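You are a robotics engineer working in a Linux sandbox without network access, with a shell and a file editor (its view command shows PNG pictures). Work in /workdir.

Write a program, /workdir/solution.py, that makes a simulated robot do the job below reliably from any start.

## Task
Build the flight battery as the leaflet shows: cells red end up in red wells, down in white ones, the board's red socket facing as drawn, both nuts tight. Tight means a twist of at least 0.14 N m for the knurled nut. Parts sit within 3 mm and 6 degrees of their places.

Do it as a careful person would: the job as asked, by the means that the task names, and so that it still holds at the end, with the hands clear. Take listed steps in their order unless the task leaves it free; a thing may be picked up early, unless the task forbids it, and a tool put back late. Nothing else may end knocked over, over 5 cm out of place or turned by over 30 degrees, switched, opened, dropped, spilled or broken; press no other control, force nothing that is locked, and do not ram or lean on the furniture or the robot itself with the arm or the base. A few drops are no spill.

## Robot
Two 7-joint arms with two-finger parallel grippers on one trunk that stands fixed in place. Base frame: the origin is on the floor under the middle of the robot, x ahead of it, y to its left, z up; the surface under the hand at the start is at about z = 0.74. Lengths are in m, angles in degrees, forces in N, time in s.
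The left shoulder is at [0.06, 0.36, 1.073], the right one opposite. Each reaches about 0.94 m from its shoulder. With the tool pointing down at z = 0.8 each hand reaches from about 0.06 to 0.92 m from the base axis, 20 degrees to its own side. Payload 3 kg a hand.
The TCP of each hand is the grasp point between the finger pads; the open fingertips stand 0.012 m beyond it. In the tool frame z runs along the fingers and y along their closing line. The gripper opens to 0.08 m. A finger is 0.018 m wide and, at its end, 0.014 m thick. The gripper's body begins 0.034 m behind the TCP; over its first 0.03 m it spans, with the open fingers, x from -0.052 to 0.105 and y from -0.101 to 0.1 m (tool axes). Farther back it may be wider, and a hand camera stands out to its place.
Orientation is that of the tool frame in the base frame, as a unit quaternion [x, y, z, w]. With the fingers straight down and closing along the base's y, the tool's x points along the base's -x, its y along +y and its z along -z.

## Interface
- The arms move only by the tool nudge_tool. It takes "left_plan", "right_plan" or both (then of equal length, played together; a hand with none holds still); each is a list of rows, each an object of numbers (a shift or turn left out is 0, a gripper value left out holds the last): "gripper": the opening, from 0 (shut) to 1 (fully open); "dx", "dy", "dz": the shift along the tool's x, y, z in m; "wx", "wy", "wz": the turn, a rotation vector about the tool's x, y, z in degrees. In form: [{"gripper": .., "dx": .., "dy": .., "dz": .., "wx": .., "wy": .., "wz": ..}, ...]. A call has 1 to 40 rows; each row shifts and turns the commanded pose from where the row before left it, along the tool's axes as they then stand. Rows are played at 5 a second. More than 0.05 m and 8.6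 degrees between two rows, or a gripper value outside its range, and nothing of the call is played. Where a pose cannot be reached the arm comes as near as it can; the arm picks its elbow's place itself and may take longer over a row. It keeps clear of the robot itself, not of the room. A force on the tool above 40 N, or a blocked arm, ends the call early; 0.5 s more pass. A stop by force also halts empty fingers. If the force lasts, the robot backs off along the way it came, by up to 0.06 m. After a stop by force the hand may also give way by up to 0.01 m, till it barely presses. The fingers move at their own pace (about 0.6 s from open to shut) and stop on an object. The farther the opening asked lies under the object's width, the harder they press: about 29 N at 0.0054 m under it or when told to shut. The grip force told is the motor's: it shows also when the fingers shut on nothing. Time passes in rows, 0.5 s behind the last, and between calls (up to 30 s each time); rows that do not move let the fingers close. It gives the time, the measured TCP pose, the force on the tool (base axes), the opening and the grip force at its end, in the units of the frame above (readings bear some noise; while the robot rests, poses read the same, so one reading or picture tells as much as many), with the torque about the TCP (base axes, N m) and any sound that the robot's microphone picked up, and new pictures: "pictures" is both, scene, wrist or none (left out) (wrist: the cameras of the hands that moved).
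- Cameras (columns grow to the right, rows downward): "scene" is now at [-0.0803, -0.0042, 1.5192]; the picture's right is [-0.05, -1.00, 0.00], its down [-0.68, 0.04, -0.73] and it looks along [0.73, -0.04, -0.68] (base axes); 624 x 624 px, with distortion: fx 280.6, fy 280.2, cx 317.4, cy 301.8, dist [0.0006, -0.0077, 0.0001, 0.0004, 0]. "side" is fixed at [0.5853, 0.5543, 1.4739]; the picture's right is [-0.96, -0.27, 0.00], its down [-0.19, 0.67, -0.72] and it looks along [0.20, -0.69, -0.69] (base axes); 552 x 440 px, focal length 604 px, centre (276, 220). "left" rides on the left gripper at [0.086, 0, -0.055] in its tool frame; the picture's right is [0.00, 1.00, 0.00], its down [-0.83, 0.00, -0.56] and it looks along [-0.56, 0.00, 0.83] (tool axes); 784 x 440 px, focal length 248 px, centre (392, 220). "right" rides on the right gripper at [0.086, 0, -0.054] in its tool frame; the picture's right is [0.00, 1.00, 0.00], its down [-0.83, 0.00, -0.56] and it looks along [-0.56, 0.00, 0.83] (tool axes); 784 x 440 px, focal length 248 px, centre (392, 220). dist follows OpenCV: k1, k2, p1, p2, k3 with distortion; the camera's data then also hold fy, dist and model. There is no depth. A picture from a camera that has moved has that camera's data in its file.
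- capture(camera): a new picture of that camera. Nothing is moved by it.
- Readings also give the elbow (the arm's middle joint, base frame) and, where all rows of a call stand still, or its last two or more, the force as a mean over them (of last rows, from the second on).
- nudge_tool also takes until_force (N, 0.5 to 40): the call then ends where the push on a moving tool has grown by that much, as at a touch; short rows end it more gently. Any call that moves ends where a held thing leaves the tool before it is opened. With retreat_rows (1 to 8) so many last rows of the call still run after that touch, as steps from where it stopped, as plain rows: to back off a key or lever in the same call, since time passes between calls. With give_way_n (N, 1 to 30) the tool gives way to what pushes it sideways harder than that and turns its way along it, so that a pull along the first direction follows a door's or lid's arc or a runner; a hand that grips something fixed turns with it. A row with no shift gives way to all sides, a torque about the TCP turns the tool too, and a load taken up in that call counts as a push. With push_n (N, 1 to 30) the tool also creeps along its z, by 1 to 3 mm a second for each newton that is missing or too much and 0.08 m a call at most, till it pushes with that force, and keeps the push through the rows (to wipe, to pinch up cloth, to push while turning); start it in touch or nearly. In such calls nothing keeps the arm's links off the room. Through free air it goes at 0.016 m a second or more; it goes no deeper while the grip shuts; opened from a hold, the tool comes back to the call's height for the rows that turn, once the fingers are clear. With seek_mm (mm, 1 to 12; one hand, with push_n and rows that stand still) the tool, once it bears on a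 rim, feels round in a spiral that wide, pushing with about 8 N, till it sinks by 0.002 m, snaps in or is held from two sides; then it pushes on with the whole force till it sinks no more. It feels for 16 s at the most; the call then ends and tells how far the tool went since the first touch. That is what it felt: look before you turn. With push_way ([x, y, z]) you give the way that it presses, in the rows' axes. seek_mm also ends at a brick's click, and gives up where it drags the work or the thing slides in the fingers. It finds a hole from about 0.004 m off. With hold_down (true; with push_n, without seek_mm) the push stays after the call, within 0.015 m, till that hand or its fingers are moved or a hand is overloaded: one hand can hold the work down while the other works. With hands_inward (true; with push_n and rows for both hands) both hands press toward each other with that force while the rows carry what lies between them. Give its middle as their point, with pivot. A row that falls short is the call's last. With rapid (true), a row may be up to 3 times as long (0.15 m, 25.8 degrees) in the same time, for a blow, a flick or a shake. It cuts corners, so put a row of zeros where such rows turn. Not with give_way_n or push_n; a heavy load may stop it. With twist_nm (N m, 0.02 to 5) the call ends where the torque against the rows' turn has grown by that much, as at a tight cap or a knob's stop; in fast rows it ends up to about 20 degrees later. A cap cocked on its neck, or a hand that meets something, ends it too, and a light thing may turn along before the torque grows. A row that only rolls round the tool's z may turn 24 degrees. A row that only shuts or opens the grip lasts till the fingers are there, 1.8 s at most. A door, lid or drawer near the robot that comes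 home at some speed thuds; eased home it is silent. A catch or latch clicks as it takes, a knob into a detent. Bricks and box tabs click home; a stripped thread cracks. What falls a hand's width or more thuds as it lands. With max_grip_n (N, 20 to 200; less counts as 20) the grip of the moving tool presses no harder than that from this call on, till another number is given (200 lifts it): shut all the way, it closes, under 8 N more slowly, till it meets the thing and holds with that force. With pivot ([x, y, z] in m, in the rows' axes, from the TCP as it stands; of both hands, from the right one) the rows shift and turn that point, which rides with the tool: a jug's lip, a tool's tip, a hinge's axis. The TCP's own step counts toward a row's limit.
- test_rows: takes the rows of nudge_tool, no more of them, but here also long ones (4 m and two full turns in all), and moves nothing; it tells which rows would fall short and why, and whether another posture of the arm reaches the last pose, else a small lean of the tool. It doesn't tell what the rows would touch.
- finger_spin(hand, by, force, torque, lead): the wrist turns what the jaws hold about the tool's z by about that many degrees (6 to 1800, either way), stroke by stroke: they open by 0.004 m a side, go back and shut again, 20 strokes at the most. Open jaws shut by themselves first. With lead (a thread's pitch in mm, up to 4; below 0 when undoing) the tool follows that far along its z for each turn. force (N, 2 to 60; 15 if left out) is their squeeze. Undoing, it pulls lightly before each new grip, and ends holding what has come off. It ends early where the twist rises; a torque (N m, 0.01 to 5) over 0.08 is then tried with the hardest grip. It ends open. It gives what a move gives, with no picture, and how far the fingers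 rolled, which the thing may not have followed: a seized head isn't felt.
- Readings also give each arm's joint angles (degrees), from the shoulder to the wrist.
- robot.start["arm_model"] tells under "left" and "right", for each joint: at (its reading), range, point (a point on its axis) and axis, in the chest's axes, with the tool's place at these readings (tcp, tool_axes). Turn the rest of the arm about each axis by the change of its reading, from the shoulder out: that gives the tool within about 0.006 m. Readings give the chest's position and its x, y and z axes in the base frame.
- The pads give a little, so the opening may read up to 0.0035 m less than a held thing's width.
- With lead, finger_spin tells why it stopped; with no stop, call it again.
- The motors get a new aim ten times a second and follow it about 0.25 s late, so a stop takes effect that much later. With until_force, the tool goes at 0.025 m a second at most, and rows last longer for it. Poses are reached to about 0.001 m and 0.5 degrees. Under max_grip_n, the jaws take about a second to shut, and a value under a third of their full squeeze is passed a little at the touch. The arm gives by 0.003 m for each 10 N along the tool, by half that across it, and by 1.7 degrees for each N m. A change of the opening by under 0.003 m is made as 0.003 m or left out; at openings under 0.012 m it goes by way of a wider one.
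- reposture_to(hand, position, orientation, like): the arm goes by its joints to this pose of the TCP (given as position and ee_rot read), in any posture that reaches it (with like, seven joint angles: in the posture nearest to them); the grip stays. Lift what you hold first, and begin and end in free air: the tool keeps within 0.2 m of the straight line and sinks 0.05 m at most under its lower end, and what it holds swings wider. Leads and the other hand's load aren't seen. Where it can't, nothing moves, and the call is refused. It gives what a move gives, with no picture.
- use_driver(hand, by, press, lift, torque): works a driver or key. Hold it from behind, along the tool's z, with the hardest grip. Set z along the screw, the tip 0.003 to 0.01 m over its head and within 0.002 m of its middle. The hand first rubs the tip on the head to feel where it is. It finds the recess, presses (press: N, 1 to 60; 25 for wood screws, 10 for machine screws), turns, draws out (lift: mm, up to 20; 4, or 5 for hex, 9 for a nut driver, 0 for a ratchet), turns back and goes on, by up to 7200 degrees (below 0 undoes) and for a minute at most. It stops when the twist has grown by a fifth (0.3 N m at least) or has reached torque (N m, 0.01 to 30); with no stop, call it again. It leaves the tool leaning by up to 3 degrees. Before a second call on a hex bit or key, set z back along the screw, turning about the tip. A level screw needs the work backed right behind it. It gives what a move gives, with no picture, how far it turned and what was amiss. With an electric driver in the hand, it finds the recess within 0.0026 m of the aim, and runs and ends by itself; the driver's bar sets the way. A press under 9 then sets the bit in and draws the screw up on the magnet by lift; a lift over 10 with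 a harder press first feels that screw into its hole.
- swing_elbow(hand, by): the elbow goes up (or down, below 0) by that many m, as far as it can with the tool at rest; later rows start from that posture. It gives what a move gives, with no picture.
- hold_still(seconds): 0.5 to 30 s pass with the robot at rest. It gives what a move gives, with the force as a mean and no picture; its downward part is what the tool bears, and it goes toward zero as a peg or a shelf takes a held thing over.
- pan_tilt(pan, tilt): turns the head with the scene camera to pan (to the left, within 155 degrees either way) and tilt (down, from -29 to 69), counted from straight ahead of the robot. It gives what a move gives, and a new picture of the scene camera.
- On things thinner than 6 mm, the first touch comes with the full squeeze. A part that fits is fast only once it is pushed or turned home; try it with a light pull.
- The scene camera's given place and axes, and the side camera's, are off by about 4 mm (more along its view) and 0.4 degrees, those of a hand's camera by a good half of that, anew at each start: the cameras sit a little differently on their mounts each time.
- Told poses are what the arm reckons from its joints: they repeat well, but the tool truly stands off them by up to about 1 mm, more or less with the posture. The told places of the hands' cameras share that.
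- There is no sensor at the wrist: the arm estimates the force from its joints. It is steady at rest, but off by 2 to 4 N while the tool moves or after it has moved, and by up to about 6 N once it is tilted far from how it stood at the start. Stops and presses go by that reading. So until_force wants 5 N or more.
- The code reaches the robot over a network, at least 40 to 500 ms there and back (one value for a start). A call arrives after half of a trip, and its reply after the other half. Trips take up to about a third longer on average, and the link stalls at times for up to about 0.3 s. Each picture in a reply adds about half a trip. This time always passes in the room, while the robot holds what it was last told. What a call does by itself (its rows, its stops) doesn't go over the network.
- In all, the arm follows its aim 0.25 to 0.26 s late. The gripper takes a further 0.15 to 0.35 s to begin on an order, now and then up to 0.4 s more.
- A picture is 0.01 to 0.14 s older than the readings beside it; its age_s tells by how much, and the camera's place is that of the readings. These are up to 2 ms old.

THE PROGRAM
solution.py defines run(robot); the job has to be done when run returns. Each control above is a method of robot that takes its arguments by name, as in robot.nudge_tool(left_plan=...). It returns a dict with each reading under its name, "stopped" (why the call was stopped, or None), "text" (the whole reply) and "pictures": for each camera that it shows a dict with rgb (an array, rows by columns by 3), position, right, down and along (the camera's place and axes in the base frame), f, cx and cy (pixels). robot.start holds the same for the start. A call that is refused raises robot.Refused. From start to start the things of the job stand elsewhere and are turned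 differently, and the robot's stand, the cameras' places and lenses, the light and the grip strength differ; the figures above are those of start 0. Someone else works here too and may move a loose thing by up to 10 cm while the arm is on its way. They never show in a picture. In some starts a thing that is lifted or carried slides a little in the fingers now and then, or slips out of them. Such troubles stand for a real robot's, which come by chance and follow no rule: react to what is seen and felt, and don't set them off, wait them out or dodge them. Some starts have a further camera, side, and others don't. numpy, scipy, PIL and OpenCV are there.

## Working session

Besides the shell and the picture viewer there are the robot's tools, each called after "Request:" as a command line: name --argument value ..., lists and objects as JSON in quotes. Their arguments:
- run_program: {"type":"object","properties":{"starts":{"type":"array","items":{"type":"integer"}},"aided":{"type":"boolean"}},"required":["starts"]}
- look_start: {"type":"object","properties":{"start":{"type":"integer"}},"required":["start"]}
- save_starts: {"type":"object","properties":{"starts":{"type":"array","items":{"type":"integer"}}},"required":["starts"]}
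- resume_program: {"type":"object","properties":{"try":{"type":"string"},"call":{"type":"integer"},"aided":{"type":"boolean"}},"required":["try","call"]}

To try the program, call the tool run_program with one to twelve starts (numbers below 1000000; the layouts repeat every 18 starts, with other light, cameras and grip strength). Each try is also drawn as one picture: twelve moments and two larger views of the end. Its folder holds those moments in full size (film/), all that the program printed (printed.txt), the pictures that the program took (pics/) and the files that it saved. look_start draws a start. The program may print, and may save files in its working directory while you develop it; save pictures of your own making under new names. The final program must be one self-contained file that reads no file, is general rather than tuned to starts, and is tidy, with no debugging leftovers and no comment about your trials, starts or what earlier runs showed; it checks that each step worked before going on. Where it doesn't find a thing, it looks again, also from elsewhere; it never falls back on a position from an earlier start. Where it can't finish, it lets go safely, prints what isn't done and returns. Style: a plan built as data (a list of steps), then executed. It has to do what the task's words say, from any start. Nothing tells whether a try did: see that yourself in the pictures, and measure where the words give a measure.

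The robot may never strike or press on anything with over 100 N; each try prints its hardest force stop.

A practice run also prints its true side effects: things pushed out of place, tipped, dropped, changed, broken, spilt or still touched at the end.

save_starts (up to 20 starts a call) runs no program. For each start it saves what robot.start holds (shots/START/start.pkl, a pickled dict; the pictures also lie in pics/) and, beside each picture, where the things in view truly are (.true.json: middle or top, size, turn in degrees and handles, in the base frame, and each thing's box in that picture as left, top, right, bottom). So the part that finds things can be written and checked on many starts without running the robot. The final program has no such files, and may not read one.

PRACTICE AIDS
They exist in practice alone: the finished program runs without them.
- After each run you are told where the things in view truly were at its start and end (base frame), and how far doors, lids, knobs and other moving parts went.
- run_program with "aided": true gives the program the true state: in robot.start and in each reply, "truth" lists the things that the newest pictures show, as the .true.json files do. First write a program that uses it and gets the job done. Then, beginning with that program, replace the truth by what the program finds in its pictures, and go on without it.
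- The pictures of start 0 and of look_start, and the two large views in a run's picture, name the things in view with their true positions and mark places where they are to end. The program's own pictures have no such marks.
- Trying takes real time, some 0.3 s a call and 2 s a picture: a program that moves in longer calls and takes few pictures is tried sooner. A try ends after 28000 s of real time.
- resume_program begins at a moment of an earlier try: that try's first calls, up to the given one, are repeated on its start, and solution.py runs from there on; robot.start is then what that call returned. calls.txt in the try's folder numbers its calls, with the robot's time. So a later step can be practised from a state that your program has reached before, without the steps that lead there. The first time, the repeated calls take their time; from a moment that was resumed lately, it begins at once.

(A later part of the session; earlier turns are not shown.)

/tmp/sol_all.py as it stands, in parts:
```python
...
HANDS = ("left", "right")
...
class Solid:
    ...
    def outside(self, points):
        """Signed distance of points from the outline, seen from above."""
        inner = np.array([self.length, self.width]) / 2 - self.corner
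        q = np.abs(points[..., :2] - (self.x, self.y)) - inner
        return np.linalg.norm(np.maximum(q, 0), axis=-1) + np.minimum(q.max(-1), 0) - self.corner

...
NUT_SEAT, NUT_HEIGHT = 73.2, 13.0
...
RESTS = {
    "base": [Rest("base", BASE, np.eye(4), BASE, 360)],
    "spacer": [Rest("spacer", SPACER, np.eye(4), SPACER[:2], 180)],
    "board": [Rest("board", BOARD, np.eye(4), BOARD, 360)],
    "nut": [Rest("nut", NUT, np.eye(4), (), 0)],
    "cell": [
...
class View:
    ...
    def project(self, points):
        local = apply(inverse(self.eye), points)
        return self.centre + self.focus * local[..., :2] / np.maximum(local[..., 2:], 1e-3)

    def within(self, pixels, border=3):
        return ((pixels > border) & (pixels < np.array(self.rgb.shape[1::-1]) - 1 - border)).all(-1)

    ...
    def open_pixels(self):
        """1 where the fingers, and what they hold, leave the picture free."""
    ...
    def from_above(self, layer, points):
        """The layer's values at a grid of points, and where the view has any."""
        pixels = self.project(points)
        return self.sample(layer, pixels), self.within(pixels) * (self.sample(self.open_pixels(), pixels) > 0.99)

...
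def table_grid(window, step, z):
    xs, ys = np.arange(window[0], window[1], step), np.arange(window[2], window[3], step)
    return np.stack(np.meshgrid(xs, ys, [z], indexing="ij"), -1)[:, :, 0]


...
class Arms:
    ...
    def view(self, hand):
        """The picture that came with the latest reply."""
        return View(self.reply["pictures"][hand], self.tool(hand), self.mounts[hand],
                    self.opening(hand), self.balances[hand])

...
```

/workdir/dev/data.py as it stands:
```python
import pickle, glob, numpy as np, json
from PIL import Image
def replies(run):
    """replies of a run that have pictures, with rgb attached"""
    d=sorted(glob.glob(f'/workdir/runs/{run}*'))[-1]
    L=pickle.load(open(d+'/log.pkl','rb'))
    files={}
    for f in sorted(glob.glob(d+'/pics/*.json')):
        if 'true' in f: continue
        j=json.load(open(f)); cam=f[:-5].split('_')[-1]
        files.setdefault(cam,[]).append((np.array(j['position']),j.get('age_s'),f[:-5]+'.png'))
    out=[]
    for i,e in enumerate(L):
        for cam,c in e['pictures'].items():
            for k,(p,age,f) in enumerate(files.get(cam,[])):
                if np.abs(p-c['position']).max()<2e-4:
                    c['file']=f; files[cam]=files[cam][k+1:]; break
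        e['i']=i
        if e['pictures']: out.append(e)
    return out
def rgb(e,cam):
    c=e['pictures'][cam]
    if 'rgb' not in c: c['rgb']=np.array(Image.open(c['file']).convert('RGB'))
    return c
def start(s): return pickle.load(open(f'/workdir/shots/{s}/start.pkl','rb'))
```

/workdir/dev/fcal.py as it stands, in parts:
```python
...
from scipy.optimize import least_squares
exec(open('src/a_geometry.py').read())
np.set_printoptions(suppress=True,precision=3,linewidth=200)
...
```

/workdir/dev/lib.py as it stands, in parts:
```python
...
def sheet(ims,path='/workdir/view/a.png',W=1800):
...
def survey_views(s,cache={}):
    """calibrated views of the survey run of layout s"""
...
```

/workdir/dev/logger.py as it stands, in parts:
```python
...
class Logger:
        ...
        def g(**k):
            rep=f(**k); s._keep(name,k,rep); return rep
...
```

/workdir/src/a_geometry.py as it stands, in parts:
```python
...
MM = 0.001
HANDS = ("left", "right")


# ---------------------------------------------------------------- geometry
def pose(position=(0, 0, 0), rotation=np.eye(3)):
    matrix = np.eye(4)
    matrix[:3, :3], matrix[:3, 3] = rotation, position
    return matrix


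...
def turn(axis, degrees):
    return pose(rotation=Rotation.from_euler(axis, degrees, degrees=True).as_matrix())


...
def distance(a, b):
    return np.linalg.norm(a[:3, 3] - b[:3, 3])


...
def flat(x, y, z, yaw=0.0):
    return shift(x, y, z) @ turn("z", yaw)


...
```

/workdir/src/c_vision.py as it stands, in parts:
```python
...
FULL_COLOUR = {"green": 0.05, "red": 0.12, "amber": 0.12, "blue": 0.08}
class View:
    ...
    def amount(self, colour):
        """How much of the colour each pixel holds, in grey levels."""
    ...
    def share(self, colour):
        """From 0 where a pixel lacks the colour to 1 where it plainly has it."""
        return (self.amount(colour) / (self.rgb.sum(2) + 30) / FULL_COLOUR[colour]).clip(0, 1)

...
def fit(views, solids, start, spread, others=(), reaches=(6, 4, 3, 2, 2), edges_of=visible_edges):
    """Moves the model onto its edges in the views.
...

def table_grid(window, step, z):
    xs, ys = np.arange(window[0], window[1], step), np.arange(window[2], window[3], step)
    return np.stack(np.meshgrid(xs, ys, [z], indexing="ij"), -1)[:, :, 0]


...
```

View /workdir/view/a.png

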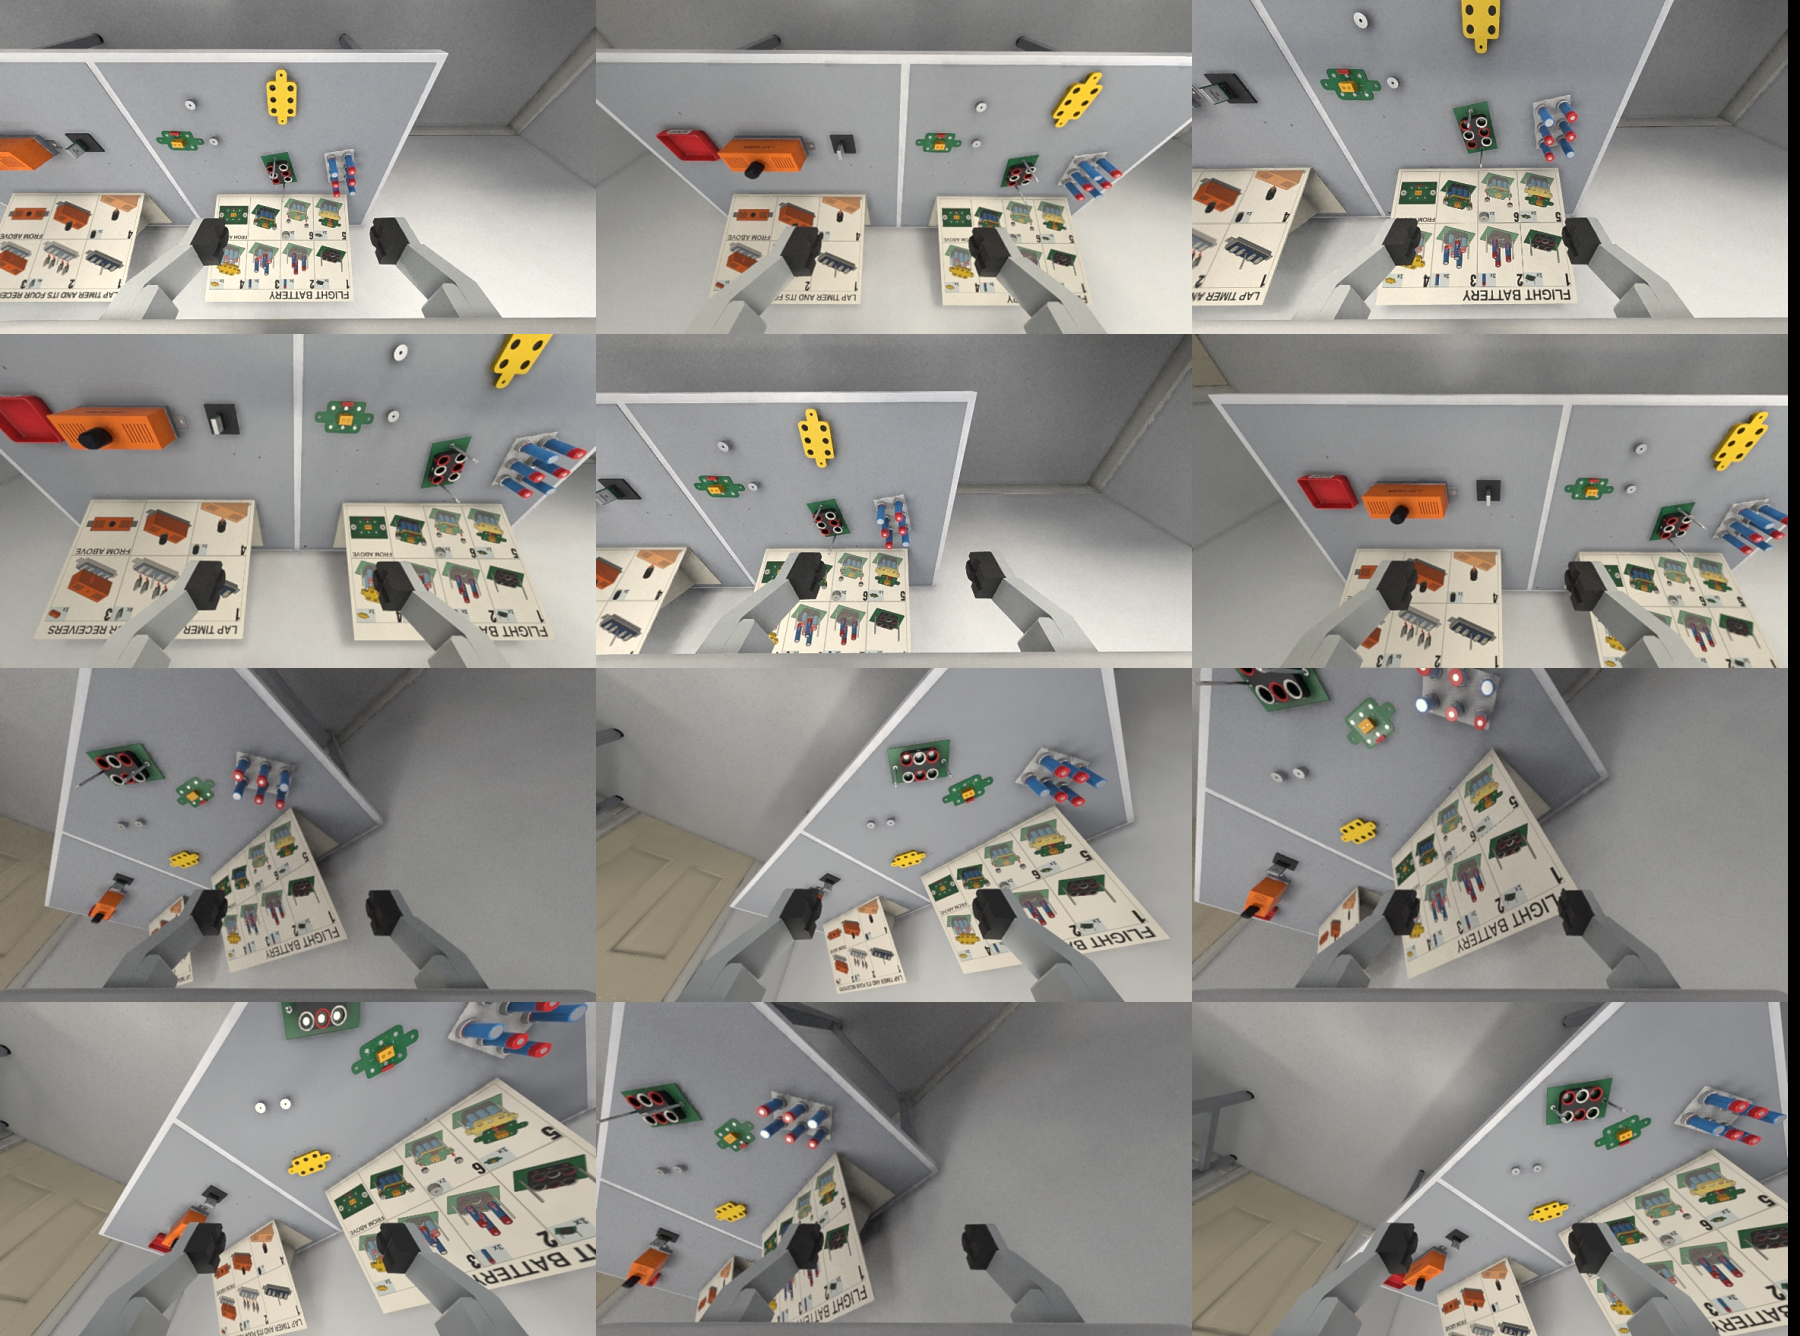

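```bash
cd /workdir/dev; cat > t8.py <<'E'
from lib import *
ims=[]
for s in range(18):
    a,V,T=survey_views(s)
    out=''
    P=table_grid((0.38,1.12,-0.6,0.5),0.0025,0.74)
    L=[];K=[]
    for i,v in enumerate(V):
        raw=v.rgb/a.balances[HANDS[i%2]]
        fg=np.median(np.vstack([raw[365:400,165:215].reshape(-1,3),raw[365:400,570:620].reshape(-1,3)]),0)
        v.rgb=raw*(fg.mean()/fg).astype(np.float32)
        c,k=v.from_above(v.rgb,P); L.append(np.where(k[...,None]>0,c,np.nan))
        if i<4: out+=' %s'%(fg/fg.mean()).round(3)[[0,2]]+'%d'%fg.mean()
    import warnings; warnings.simplefilter('ignore')
    m=np.nan_to_num(np.nanmedian(L,0))
    t=np.median(m[80:200,150:330].reshape(-1,3),0)
    print(s,out,'table',(t/t.mean()).round(3),t.mean().round())
    ims.append(m[::-1,::-1].clip(0,255).astype(np.uint8))
sheet(ims,W=1760)
E
python3 t8.py
```

```text
0  [0.94 1.07]123 [0.94 1.07]152 [0.94 1.08]132 [0.95 1.06]151 table [0.98 0.99 1.03] 151.0
1  [0.94 1.07]140 [0.93 1.08]127 [0.95 1.07]140 [0.93 1.08]104 table [0.98 0.99 1.03] 120.0
2  [0.97 1.04]123 [0.93 1.07]130 [0.97 1.04]127 [0.93 1.07]134 table [0.99 0.99 1.02] 135.0
3  [0.95 1.07]107 [0.93 1.09]135 [0.95 1.07]107 [0.92 1.1 ]120 table [0.96 0.98 1.06] 119.0
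4  [0.94 1.07]94 [0.93 1.08]119 [0.94 1.07]93 [0.93 1.08]114 table [1.   0.99 1.02] 122.0
5  [0.99 1.02]176 [1.   1.01]169 [0.99 1.02]181 [0.99 1.01]171 table [0.98 0.99 1.04] 156.0
6  [0.95 1.06]125 [0.91 1.09]125 [0.96 1.05]126 [0.92 1.09]117 table [0.98 0.99 1.03] 142.0
7  [0.94 1.07]145 [0.96 1.06]116 [0.94 1.07]150 [0.96 1.06]125 table [1.   0.99 1.  ] 138.0
8  [0.93 1.09]122 [0.98 1.03]81 [0.94 1.08]136 [0.98 1.03]79 table [0.98 0.99 1.03] 88.0
9  [0.98 1.01]160 [1.02 0.97]127 [0.98 1.01]157 [1.02 0.97]135 table [0.96 0.99 1.05] 135.0
10  [0.91 1.1 ]129 [0.93 1.09]129 [0.91 1.11]133 [0.93 1.09]135 table [0.97 0.99 1.04] 139.0
11  [0.93 1.08]116 [0.88 1.12]130 [0.94 1.08]128 [0.88 1.12]139 table [0.99 0.99 1.02] 138.0
12  [0.96 1.05]125 [0.94 1.07]113 [0.96 1.05]137 [0.95 1.07]116 table [0.99 0.98 1.02] 131.0
13  [0.9 1.1]122 [0.93 1.08]111 [0.91 1.09]124 [0.93 1.07]105 table [1.02 1.   0.99] 154.0
14  [0.96 1.05]127 [0.96 1.05]161 [0.97 1.05]121 [0.96 1.05]160 table [0.97 0.99 1.04] 145.0
15  [1.01 1.  ]169 [0.94 1.05]224 [1. 1.]179 [0.94 1.05]223 table [0.97 0.99 1.04] 141.0
16  [1.01 1.  ]104 [0.98 1.02]120 [1.02 1.  ]111 [0.98 1.03]121 table [1.   0.99 1.01] 145.0
17  [0.94 1.06]149 [0.96 1.04]125 [0.95 1.05]144 [0.96 1.04]122 table [1.   0.99 1.  ] 144.0
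```

View /workdir/view/a.png

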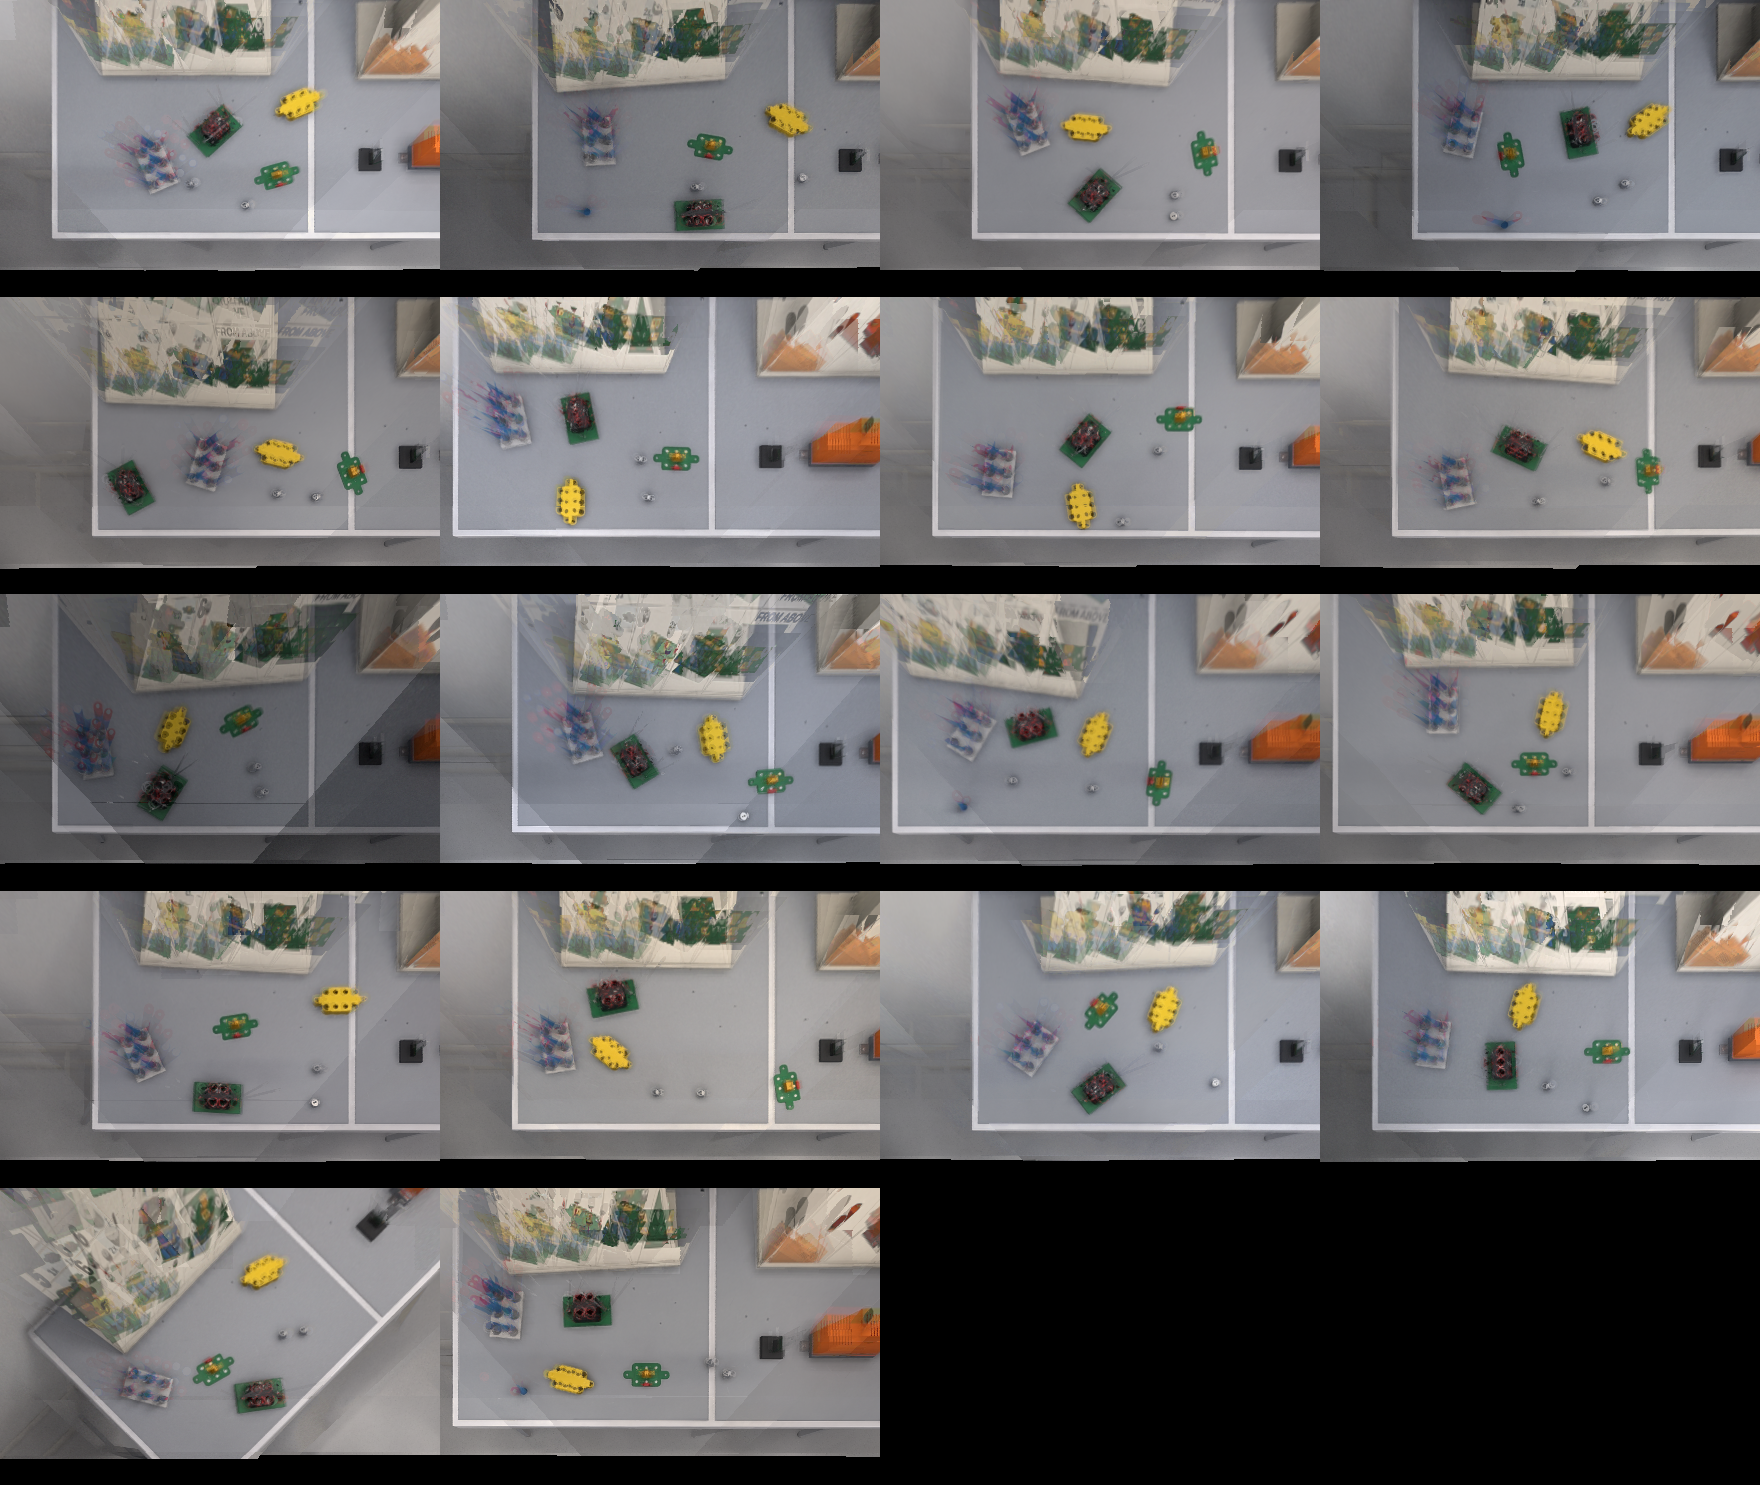

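```bash
cd /workdir/dev; cat > t9.py <<'E'
from lib import *
def plain_regions(view):
    logs=cv2.GaussianBlur(np.log(view.rgb+20),(0,0),1.0)
    slope=np.hypot(*np.gradient(logs,axis=(0,1))).max(2)
    plain=cv2.erode(((slope<0.02)*view.open_pixels()).astype(np.uint8),np.ones((3,3)))
    _,labels,stats,_=cv2.connectedComponentsWithStats(plain,connectivity=4)
    labels*=stats[labels,cv2.CC_STAT_AREA]>6000
    return cv2.dilate(labels.astype(np.float32),np.ones((5,5)))
ims=[];dbg=[]
for s in range(18):
    a,V,T=survey_views(s)
    P=table_grid((0.38,1.12,-0.6,0.5),0.0025,0.74)
    L=[];K=[];O=[]
    for i,v in enumerate(V):
        c,k=v.from_above(v.rgb,P); L.append(np.where(k[...,None]>0,c,np.nan))
        R=plain_regions(v); o,k=v.from_above((R>0).astype(np.float32),P); O.append(o*k>0.5); K.append(k>0)
        if (s,i) in ((0,0),(8,1),(16,2),(16,3),(5,2),(10,2)): dbg.append((v.rgb*np.where(R[...,None]>0,(0.6,1,0.6),1)).clip(0,255).astype(np.uint8))
    import warnings; warnings.simplefilter('ignore')
    m=np.nan_to_num(np.nanmedian(L,0))
    m*=np.where(np.any(O,0)[...,None],(0.6,1,0.6),1)
    ims.append(m[::-1,::-1].clip(0,255).astype(np.uint8))
sheet(ims,W=1760); sheet(dbg,'/workdir/view/b.png',1568)
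E
python3 t9.py
```

```text
(no output)
```

View /workdir/view/a.png

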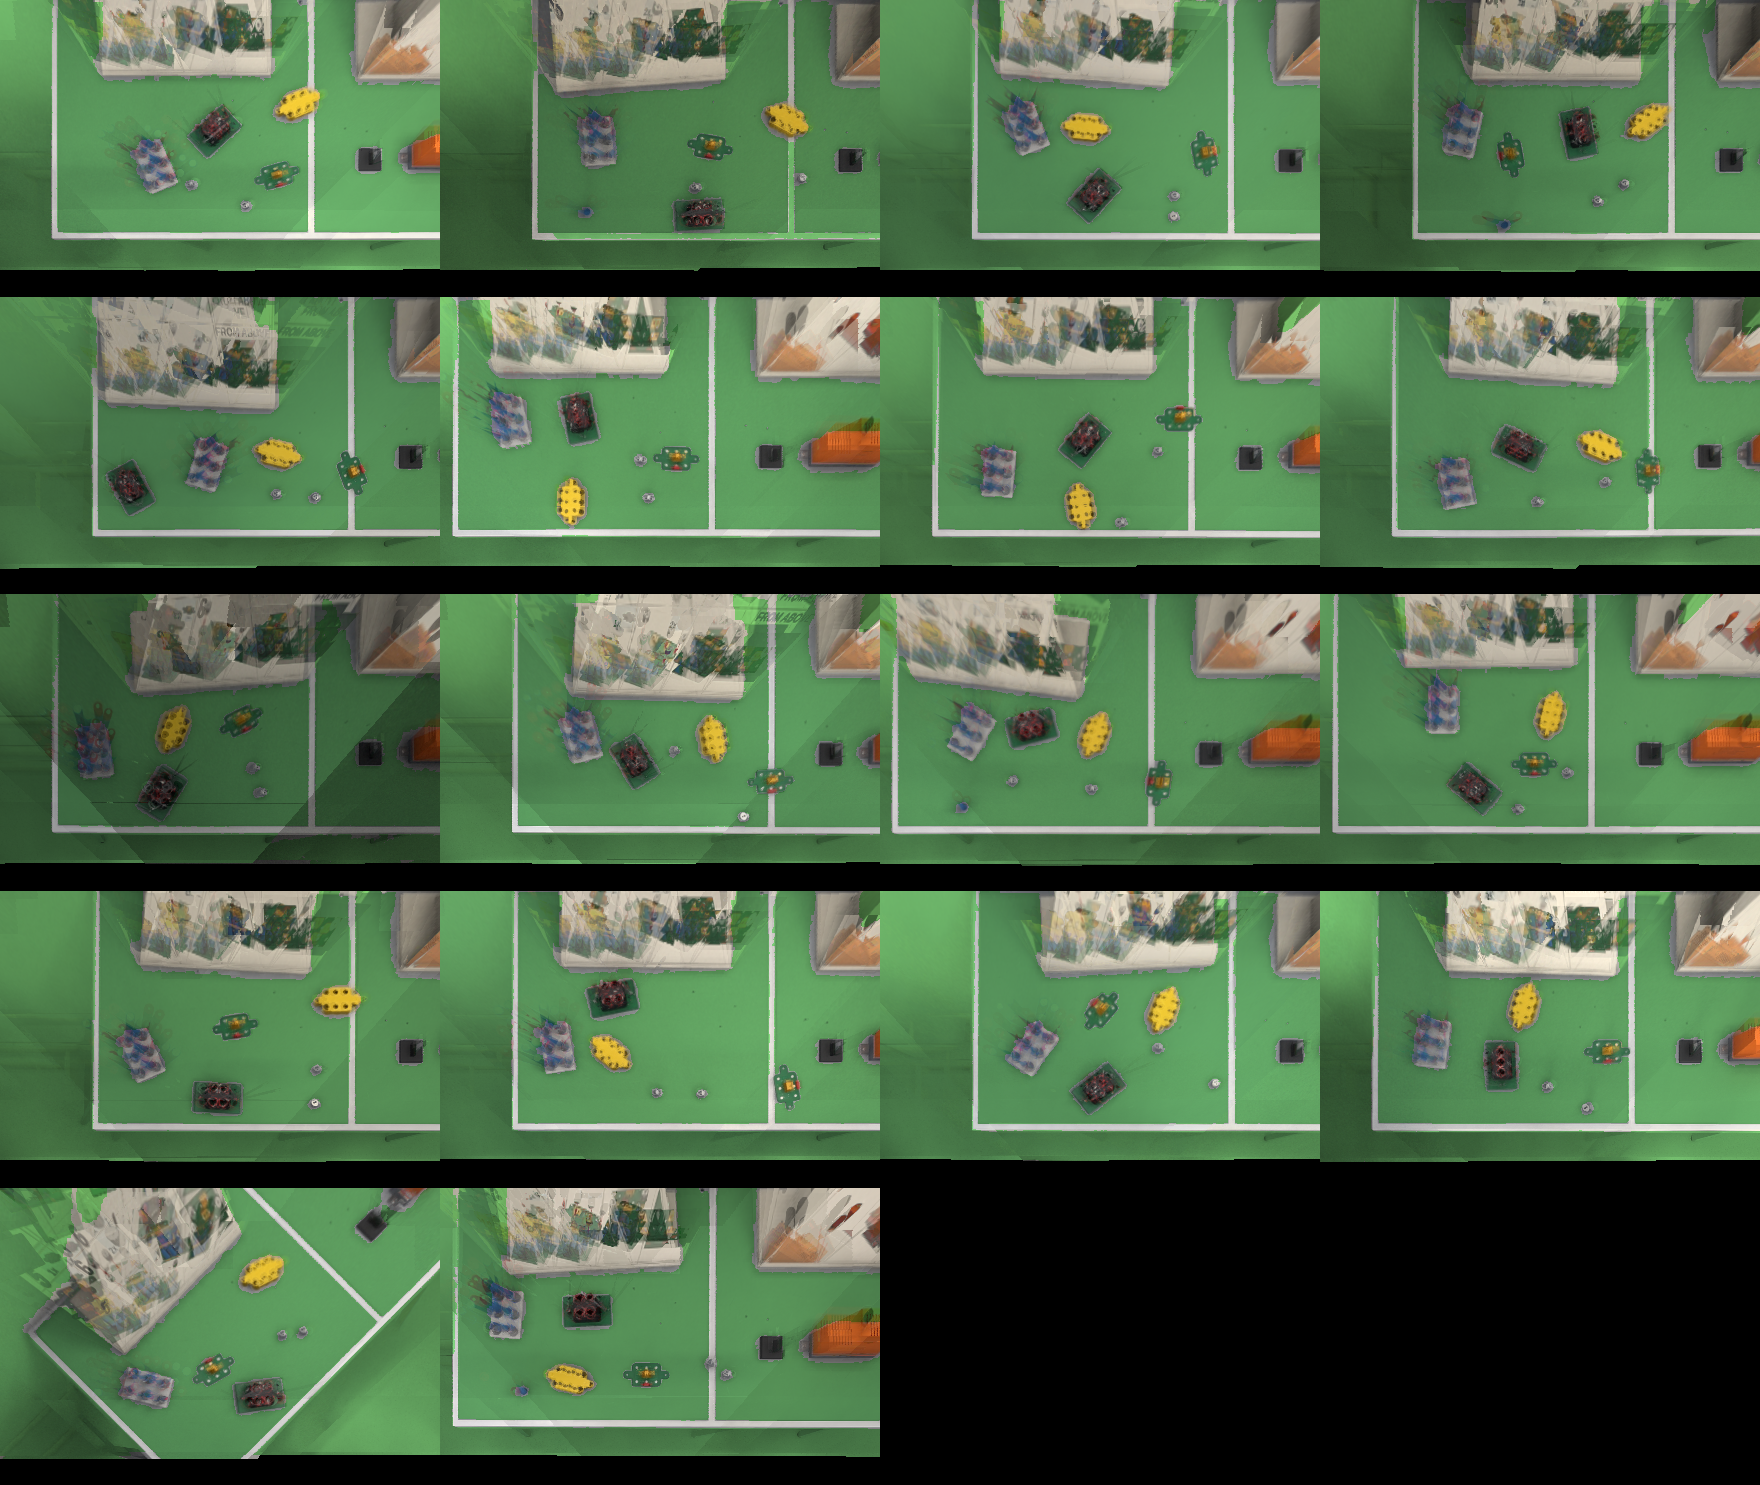

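```bash
cd /workdir; python3 - <<'E'
import re
s=open('src/c_vision.py').read()
i=s.index('def table_grid')
s=s[:i]+'''def table_grid(window, step):
    xs, ys = np.arange(window[0], window[1], step), np.arange(window[2], window[3], step)
    return np.stack(np.meshgrid(xs, ys, [TABLE], indexing="ij"), -1)[:, :, 0]


def around(frame, radius):
    x, y = frame[:2, 3]
    return x - radius, x + radius, y - radius, y + radius


@functools.lru_cache(maxsize=None)
def stencil(top, colour, height, yaw, step):
    """Weights that respond to the colour inside the top faces at this height and to its lack beside them."""
    band = 4 * step / MM
    reach = max(np.hypot(abs(s.x) + s.length / 2, abs(s.y) + s.width / 2) for s in top) + band
    ticks = np.arange(-round(reach * MM / step), round(reach * MM / step) + 1) * step / MM
    points = np.stack(np.meshgrid(ticks, ticks, indexing="ij"), -1) @ turn("z", yaw)[:2, :2]

    def nearest(solids):
        return np.min([s.outside(points) for s in solids] + [np.full(points.shape[:2], np.inf)], 0)

    mine = [s for s in top if (s.colour, s.high) == (colour, height)]
    faces, holes = nearest([s for s in mine if s.filled]), nearest([s for s in mine if not s.filled])
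    covers = nearest([s for s in top if s.filled and s.high > height])
    alike = nearest([s for s in top if s.filled and s.colour == colour])
    inside = (faces < 0) & (holes > 0) & (covers > 0)
    if any(s.kind == "rim" for s in mine):
        inside &= faces > -3
    lacks = [area / area.sum() for area in ((faces < band) & (alike > 0), holes < 0) if area.any()]
    return (inside / inside.sum() - sum(lacks) / len(lacks)).astype(np.float32) if inside.any() else None


def mean_from_above(views, layer_of, points):
    values, known = zip(*(view.from_above(layer_of(view), points) for view in views))
    return (np.sum(np.multiply(values, known), 0) / np.sum(known, 0).clip(1)).astype(np.float32)


def colour_scores(views, top, points, step, yaws):
    """How well the top faces' colours are met at each grid point, for each yaw."""
    faces = {(s.colour, s.high) for s in top if s.filled and s.colour in FULL_COLOUR}
    maps = {(colour, height): mean_from_above(views, lambda view: view.share(colour), points + (0, 0, height * MM))
            for colour, height in faces}
    scores = []
    for yaw in yaws:
        stencils = {face: stencil(top, *face, yaw, step) for face in faces}
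        scores.append(np.mean([cv2.filter2D(maps[face], -1, weights)
                               for face, weights in stencils.items() if weights is not None], 0))
    return np.array(scores)


def nut_scores(views, points, step):
    """How much each grid point looks like a dark hole in a plain, bright, colourless ring."""
    ticks = np.arange(-6, 7) * step / MM
    ring = (np.abs(np.hypot(*np.meshgrid(ticks, ticks)) - 5.8) < 0.8).astype(np.uint8)
    top = points + (0, 0, NUT_HEIGHT * MM)
    scores = []
    for view in views:
        level, known = view.from_above(view.amount("white") / np.median(view.amount("white")), top)
        colour, _ = view.from_above(np.max([view.share(colour) for colour in FULL_COLOUR], 0), top)
        darkest, brightest = cv2.erode(level, ring), cv2.dilate(level, ring)
        score = (darkest - level - (brightest - darkest) / 2) / darkest.clip(0.7)
        plain = cv2.erode((known * (colour < 0.5)).astype(np.uint8), np.ones((15, 15)))
        scores.append(cv2.dilate(2 * score.clip(0) * plain, np.ones((3, 3))) + 0.2 * score.clip(0) * plain)
    return np.sort(scores, 0)[-3:].mean(0, keepdims=True)


def scan(views, rest, window, allowed, most):
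    """Likely poses of a part that rests within the window, the likeliest first."""
    step = 3 * MM if rest.period else 1.25 * MM
    points, yaws = table_grid(window, step), range(0, rest.period or 1, 10)
    scores = colour_scores(views, rest.top, points, step, yaws) if rest.top else nut_scores(views, points, step)
    best, which = scores.max(0), scores.argmax(0)
    peaks = np.argwhere((best == ndimage.maximum_filter(best, 13)) & (best > 0.1) & allowed(points))
    peaks = sorted(map(tuple, peaks), key=lambda peak: -best[peak])[:most]
    return [(best[peak], flat(*points[peak], yaws[which[peak]]) @ rest.lie) for peak in peaks]


def plain_regions(view):
    """Numbers the large, even areas of a picture, such as the table top; all else is 0."""
    logs = cv2.GaussianBlur(np.log(view.rgb + 20), (0, 0), 1.0)
    slope = np.hypot(*np.gradient(logs, axis=(0, 1))).max(2)
    plain = cv2.erode(((slope < 0.02) * view.open_pixels()).astype(np.uint8), np.ones((3, 3)))
    _, labels, stats, _ = cv2.connectedComponentsWithStats(plain, connectivity=4)
    labels *= stats[labels, cv2.CC_STAT_AREA] > 6000
    return cv2.dilate(labels.astype(np.float32), np.ones((5, 5)))
'''
s=s.replace('''        """From 0 where a pixel lacks the colour to 1 where it plainly has it."""
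        return (self.amount(colour) / (self.rgb.sum(2) + 30) / FULL_COLOUR[colour]).clip(0, 1)''','''        """From 0 where a pixel lacks the colour to 1 where it plainly has it."""
        return (self.amount(colour) / (sum(cv2.split(self.rgb)) + 30) / FULL_COLOUR[colour]).clip(0, 1)''')
open('src/c_vision.py','w').write(s)
s=open('src/a_geometry.py').read()
s=s.replace('HANDS = ("left", "right")\n','HANDS = ("left", "right")\nTABLE = 0.74\n')
open('src/a_geometry.py','w').write(s)
E
cd dev; cat > t10.py <<'E'
from lib import *
import time
NAME={'base':'pack base','spacer':'cell spacer','board':'contact board','nut':'knurled nut','cell':'flight cell'}
W=(0.42,1.05,-0.55,0.48)
def rebalance(V):
    P=table_grid((0.58,0.82,-0.3,0.2),0.01)
    for v in V:
        c,k=v.from_above(v.rgb,P); g=np.median(c[k>0],0); v.rgb=v.rgb*(g.mean()/g).astype(np.float32)
for s in map(int,sys.argv[1:]):
    a,V,T=survey_views(s); rebalance(V); print('start',s)
    G=table_grid(W,0.005)
    bare=np.any([np.prod(v.from_above((plain_regions(v)>0).astype(np.float32),G),0)>0.5 for v in V],0)
    depth=ndimage.distance_transform_edt(~bare)*0.005; away=ndimage.distance_transform_edt(bare)*0.005
    def allowed(P):
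        i=((P[...,:2]-(W[0],W[2]))/0.005).round().astype(int).clip(0,np.array(bare.shape)-1)
        return (depth[i[...,0],i[...,1]]<0.055)&(away[i[...,0],i[...,1]]<0.006)
    for name,n in (('base',1),('spacer',1),('board',1),('nut',2),('cell',4)):
        for k,r in enumerate(RESTS[name]):
            t=time.time(); out=[]
            for sc,P in scan(V,r,W,allowed,most=n+2):
                tilt=(0.01,0.01,6) if k<2 else (6,0.01,0.01)
                near=sorted((v for v in V if v.from_above(v.rgb[...,0],P[None,None,:3,3])[1].all()),key=lambda v:distance(v.eye,P))[:3]
                Fs=sorted((fit([v],r.solids,P,(4,4,0.5,*tilt)) for v in near),key=lambda f:-f.quality)
                if not Fs: continue
                F=Fs[0]; q=np.mean([f.quality for f in Fs[:2]])
                d=min([np.linalg.norm(F.pose[:2,3]-t['centre'][:2]) for t in T if t['name']==NAME[name]]+[9])
                out.append('%.2f/%.2f%s'%(sc,q,'[%.0f]'%(d*1000) if d<0.01 else ''))
            print('  ',name,k,'%.1fs'%(time.time()-t),' '.join(out))
E
python3 t10.py 1 3 5 8 10 16 17
```

```text
start 1
   base 0 0.7s 0.70/0.88[1] 0.34/0.35 0.17/0.12
   spacer 0 0.3s 0.56/0.85[1] 0.22/0.25 0.22/0.16
   board 0 0.6s 0.71/0.67[1] 0.25/0.09 0.18/0.11
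   nut 0 0.4s 1.49/1.00[1] 0.45/1.00[1]
   cell 0 0.4s 0.48/0.91[1] 0.36/0.68[1] 0.35/0.75[1] 0.32/0.74[1] 0.17/0.47[3] 0.16/0.14
   cell 1 0.3s 0.27/0.75[1] 0.24/0.81[1] 0.14/0.20 0.11/0.37 0.10/0.24 0.10/0.06
   cell 2 0.4s 0.36/0.17 0.25/0.07 0.23/0.32 0.20/0.35 0.20/0.11 0.19/0.09
start 3
   base 0 0.5s 0.67/0.78[1] 0.33/0.27 0.25/0.34
   spacer 0 0.2s 0.65/0.71[2] 0.21/0.08 0.20/0.08
   board 0 0.5s 0.70/0.59[1] 0.20/0.12 0.20/0.16
   nut 0 0.4s 1.41/1.00[1] 0.17/0.27 0.12/0.08
   cell 0 0.4s 0.34/0.90[3] 0.34/0.74[1] 0.32/0.74[1] 0.31/0.69[1] 0.16/0.70[3] 0.15/0.42[1]
   cell 1 0.3s 0.27/0.72[2] 0.24/0.61[2] 0.14/0.20 0.11/0.08 0.10/0.14
   cell 2 0.5s 0.35/0.16 0.33/0.28[9] 0.30/0.14 0.26/0.14 0.25/0.13 0.23/0.09
start 5
   base 0 0.5s 0.60/0.83[1] 0.17/0.13 0.13/0.14
   spacer 0 0.2s 0.67/0.82[0] 0.49/0.20 0.27/0.23
   board 0 0.5s 0.72/0.71[1] 0.25/0.00 0.24/0.25
   nut 0 0.4s 1.65/1.00[2] 1.33/1.00[2] 0.15/0.23 0.13/0.35
   cell 0 0.3s 0.33/0.75[1] 0.29/0.76[1] 0.28/0.72[0] 0.25/0.60[1] 0.15/0.14 0.15/0.22
   cell 1 0.2s 0.16/0.76[1] 0.14/0.68[3] 0.14/0.19
   cell 2 0.4s 0.36/0.16 0.26/0.15 0.26/0.23 0.24/0.18 0.22/0.06 0.22/0.02
start 8
   base 0 0.5s 0.68/0.90 0.35/0.33 0.21/0.11
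   spacer 0 0.2s 0.64/0.75 0.64/0.14 0.26/0.18
   board 0 0.5s 0.65/0.56 0.26/0.00 0.20/0.10
   nut 0 0.4s 1.74/1.00 1.36/0.98 0.11/0.34
   cell 0 0.3s 0.41/0.74 0.33/0.60 0.31/0.70 0.27/0.62 0.16/0.16 0.15/0.14
   cell 1 0.3s 0.23/0.78 0.21/0.72 0.13/0.05 0.12/0.16
   cell 2 0.4s 0.32/0.15 0.25/0.07 0.25/0.06 0.24/0.17 0.24/0.05 0.23/0.02
start 10
   base 0 0.5s 0.61/0.68[2] 0.34/0.26 0.16/0.11
   spacer 0 0.2s 0.68/0.55[2] 0.48/0.18 0.25/0.18
   board 0 0.5s 0.73/0.64[1] 0.25/0.00 0.24/0.13
   nut 0 0.4s 1.04/0.98[0] 0.88/1.00[0] 0.13/0.42
   cell 0 0.3s 0.41/0.77[3] 0.26/0.69[3] 0.25/0.71[2] 0.24/0.70[5] 0.13/0.11 0.12/0.26[9]
   cell 1 0.2s 0.23/0.66[2] 0.18/0.54[4] 0.12/0.17
   cell 2 0.4s 0.35/0.09 0.26/0.14 0.24/0.07 0.24/0.08 0.23/0.10 0.22/0.00
start 16
   base 0 0.5s 0.68/0.91[2] 0.33/0.33 0.17/0.13
   spacer 0 0.2s 0.61/0.60[1] 0.19/0.02 0.19/0.05
   board 0 0.5s 0.76/0.68[1] 0.30/0.09 0.22/0.08
   nut 0 0.4s 1.12/1.00[0] 1.05/1.00[1]
   cell 0 0.3s 0.50/0.76[2] 0.49/0.78[2] 0.49/0.70[2] 0.46/0.66[1] 0.20/0.15 0.17/0.13
   cell 1 0.3s 0.31/0.64[2] 0.29/0.70[2] 0.13/0.13 0.10/0.13 0.10/0.19
   cell 2 0.4s 0.35/0.07 0.25/0.13 0.21/0.15 0.21/0.09 0.21/0.12 0.19/0.08
start 17
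   base 0 0.5s 0.65/0.91[3] 0.34/0.40 0.17/0.13
   spacer 0 0.2s 0.70/0.82[1] 0.48/0.24 0.26/0.21
   board 0 0.5s 0.74/0.72[1] 0.26/0.15 0.25/0.00
   nut 0 0.4s 2.01/1.00[2] 1.23/0.98[2] 0.15/0.29 0.13/0.42
   cell 0 0.3s 0.47/0.88[1] 0.29/0.78[3] 0.28/0.74[3] 0.25/0.69[4] 0.13/0.45[3] 0.13/0.27
   cell 1 0.2s 0.24/0.79[3] 0.21/0.69[5]
   cell 2 0.4s 0.30/0.15 0.25/0.17 0.25/0.12 0.24/0.14[4] 0.24/0.09 0.24/0.18
```

```bash
cd /workdir/dev; cat > t11.py <<'E'
from lib import *
ims=[]
for s in (3,1,16):
    a,V,T=survey_views(s)
    for t in T:
        if t['name']=='knurled nut':
            for v in V:
                u=v.project(np.array(t['centre'])).round().astype(int)
                if v.within(u,15): ims.append(cv2.resize(v.rgb[u[1]-15:u[1]+15,u[0]-15:u[0]+15].clip(0,255).astype(np.uint8),None,fx=6,fy=6,interpolation=cv2.INTER_CUBIC))
                else: ims.append(np.zeros((180,180,3),np.uint8))
sheet(ims,W=1080)
E
python3 t11.py
```

```text
(no output)
```

View /workdir/view/a.png

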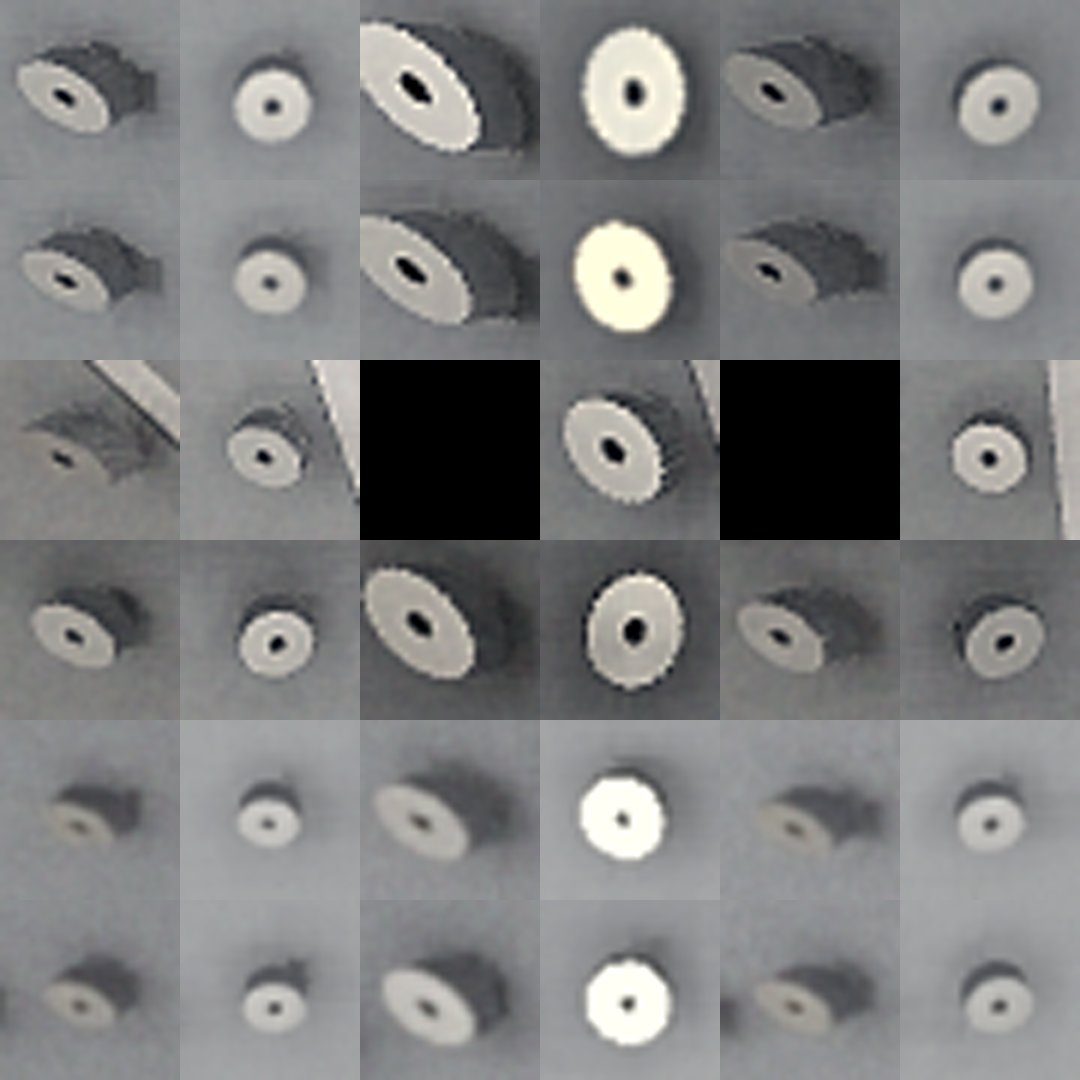

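```bash
cd /workdir/dev; cat > t12.py <<'E'
from lib import *
a,V,T=survey_views(3)
for t in T:
    if t['name']=='knurled nut':
        P=table_grid(around(flat(*t['centre']),0.02),0.00125)
        for v in V:
            s=nut_scores([v],P,0.00125)[0]; i=np.unravel_index(s.argmax(),s.shape)
            print(t['centre'],s.max().round(2),(P[i]-t['centre'])*1000,[round(float(v.from_above(v.share(c),P+(0,0,0.013))[0][8:24,8:24].max()),2) for c in FULL_COLOUR])
E
python3 t12.py
```

```text
[0.617, -0.196, 0.746] 0.0 [-20. -20.  -6.] [0.01, 0.03, 0.14, 0.87]
[0.617, -0.196, 0.746] 0.0 [-20. -20.  -6.] [0.01, 0.01, 0.13, 0.69]
[0.617, -0.196, 0.746] 0.0 [-20. -20.  -6.] [0.0, 0.01, 0.16, 0.72]
[0.617, -0.196, 0.746] 0.0 [-20. -20.  -6.] [0.06, 0.0, 0.25, 0.84]
[0.617, -0.196, 0.746] 0.03 [ 16.25 -18.75  -6.  ] [0.06, 0.03, 0.11, 0.99]
[0.617, -0.196, 0.746] 0.0 [-20. -20.  -6.] [0.04, 0.0, 0.12, 0.8]
[0.66, -0.261, 0.746] 0.0 [-20. -20.  -6.] [0.05, 0.04, 0.14, 0.86]
[0.66, -0.261, 0.746] 1.31 [-0. -0. -6.] [0.03, 0.01, 0.13, 0.43]
[0.66, -0.261, 0.746] 0.0 [-20. -20.  -6.] [0.01, 0.05, 0.16, 0.97]
[0.66, -0.261, 0.746] 1.68 [-0.   -1.25 -6.  ] [0.04, 0.02, 0.42, 0.43]
[0.66, -0.261, 0.746] 0.0 [-20. -20.  -6.] [0.07, 0.04, 0.12, 0.95]
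[0.66, -0.261, 0.746] 0.0 [-20. -20.  -6.] [0.03, 0.01, 0.14, 0.51]
```

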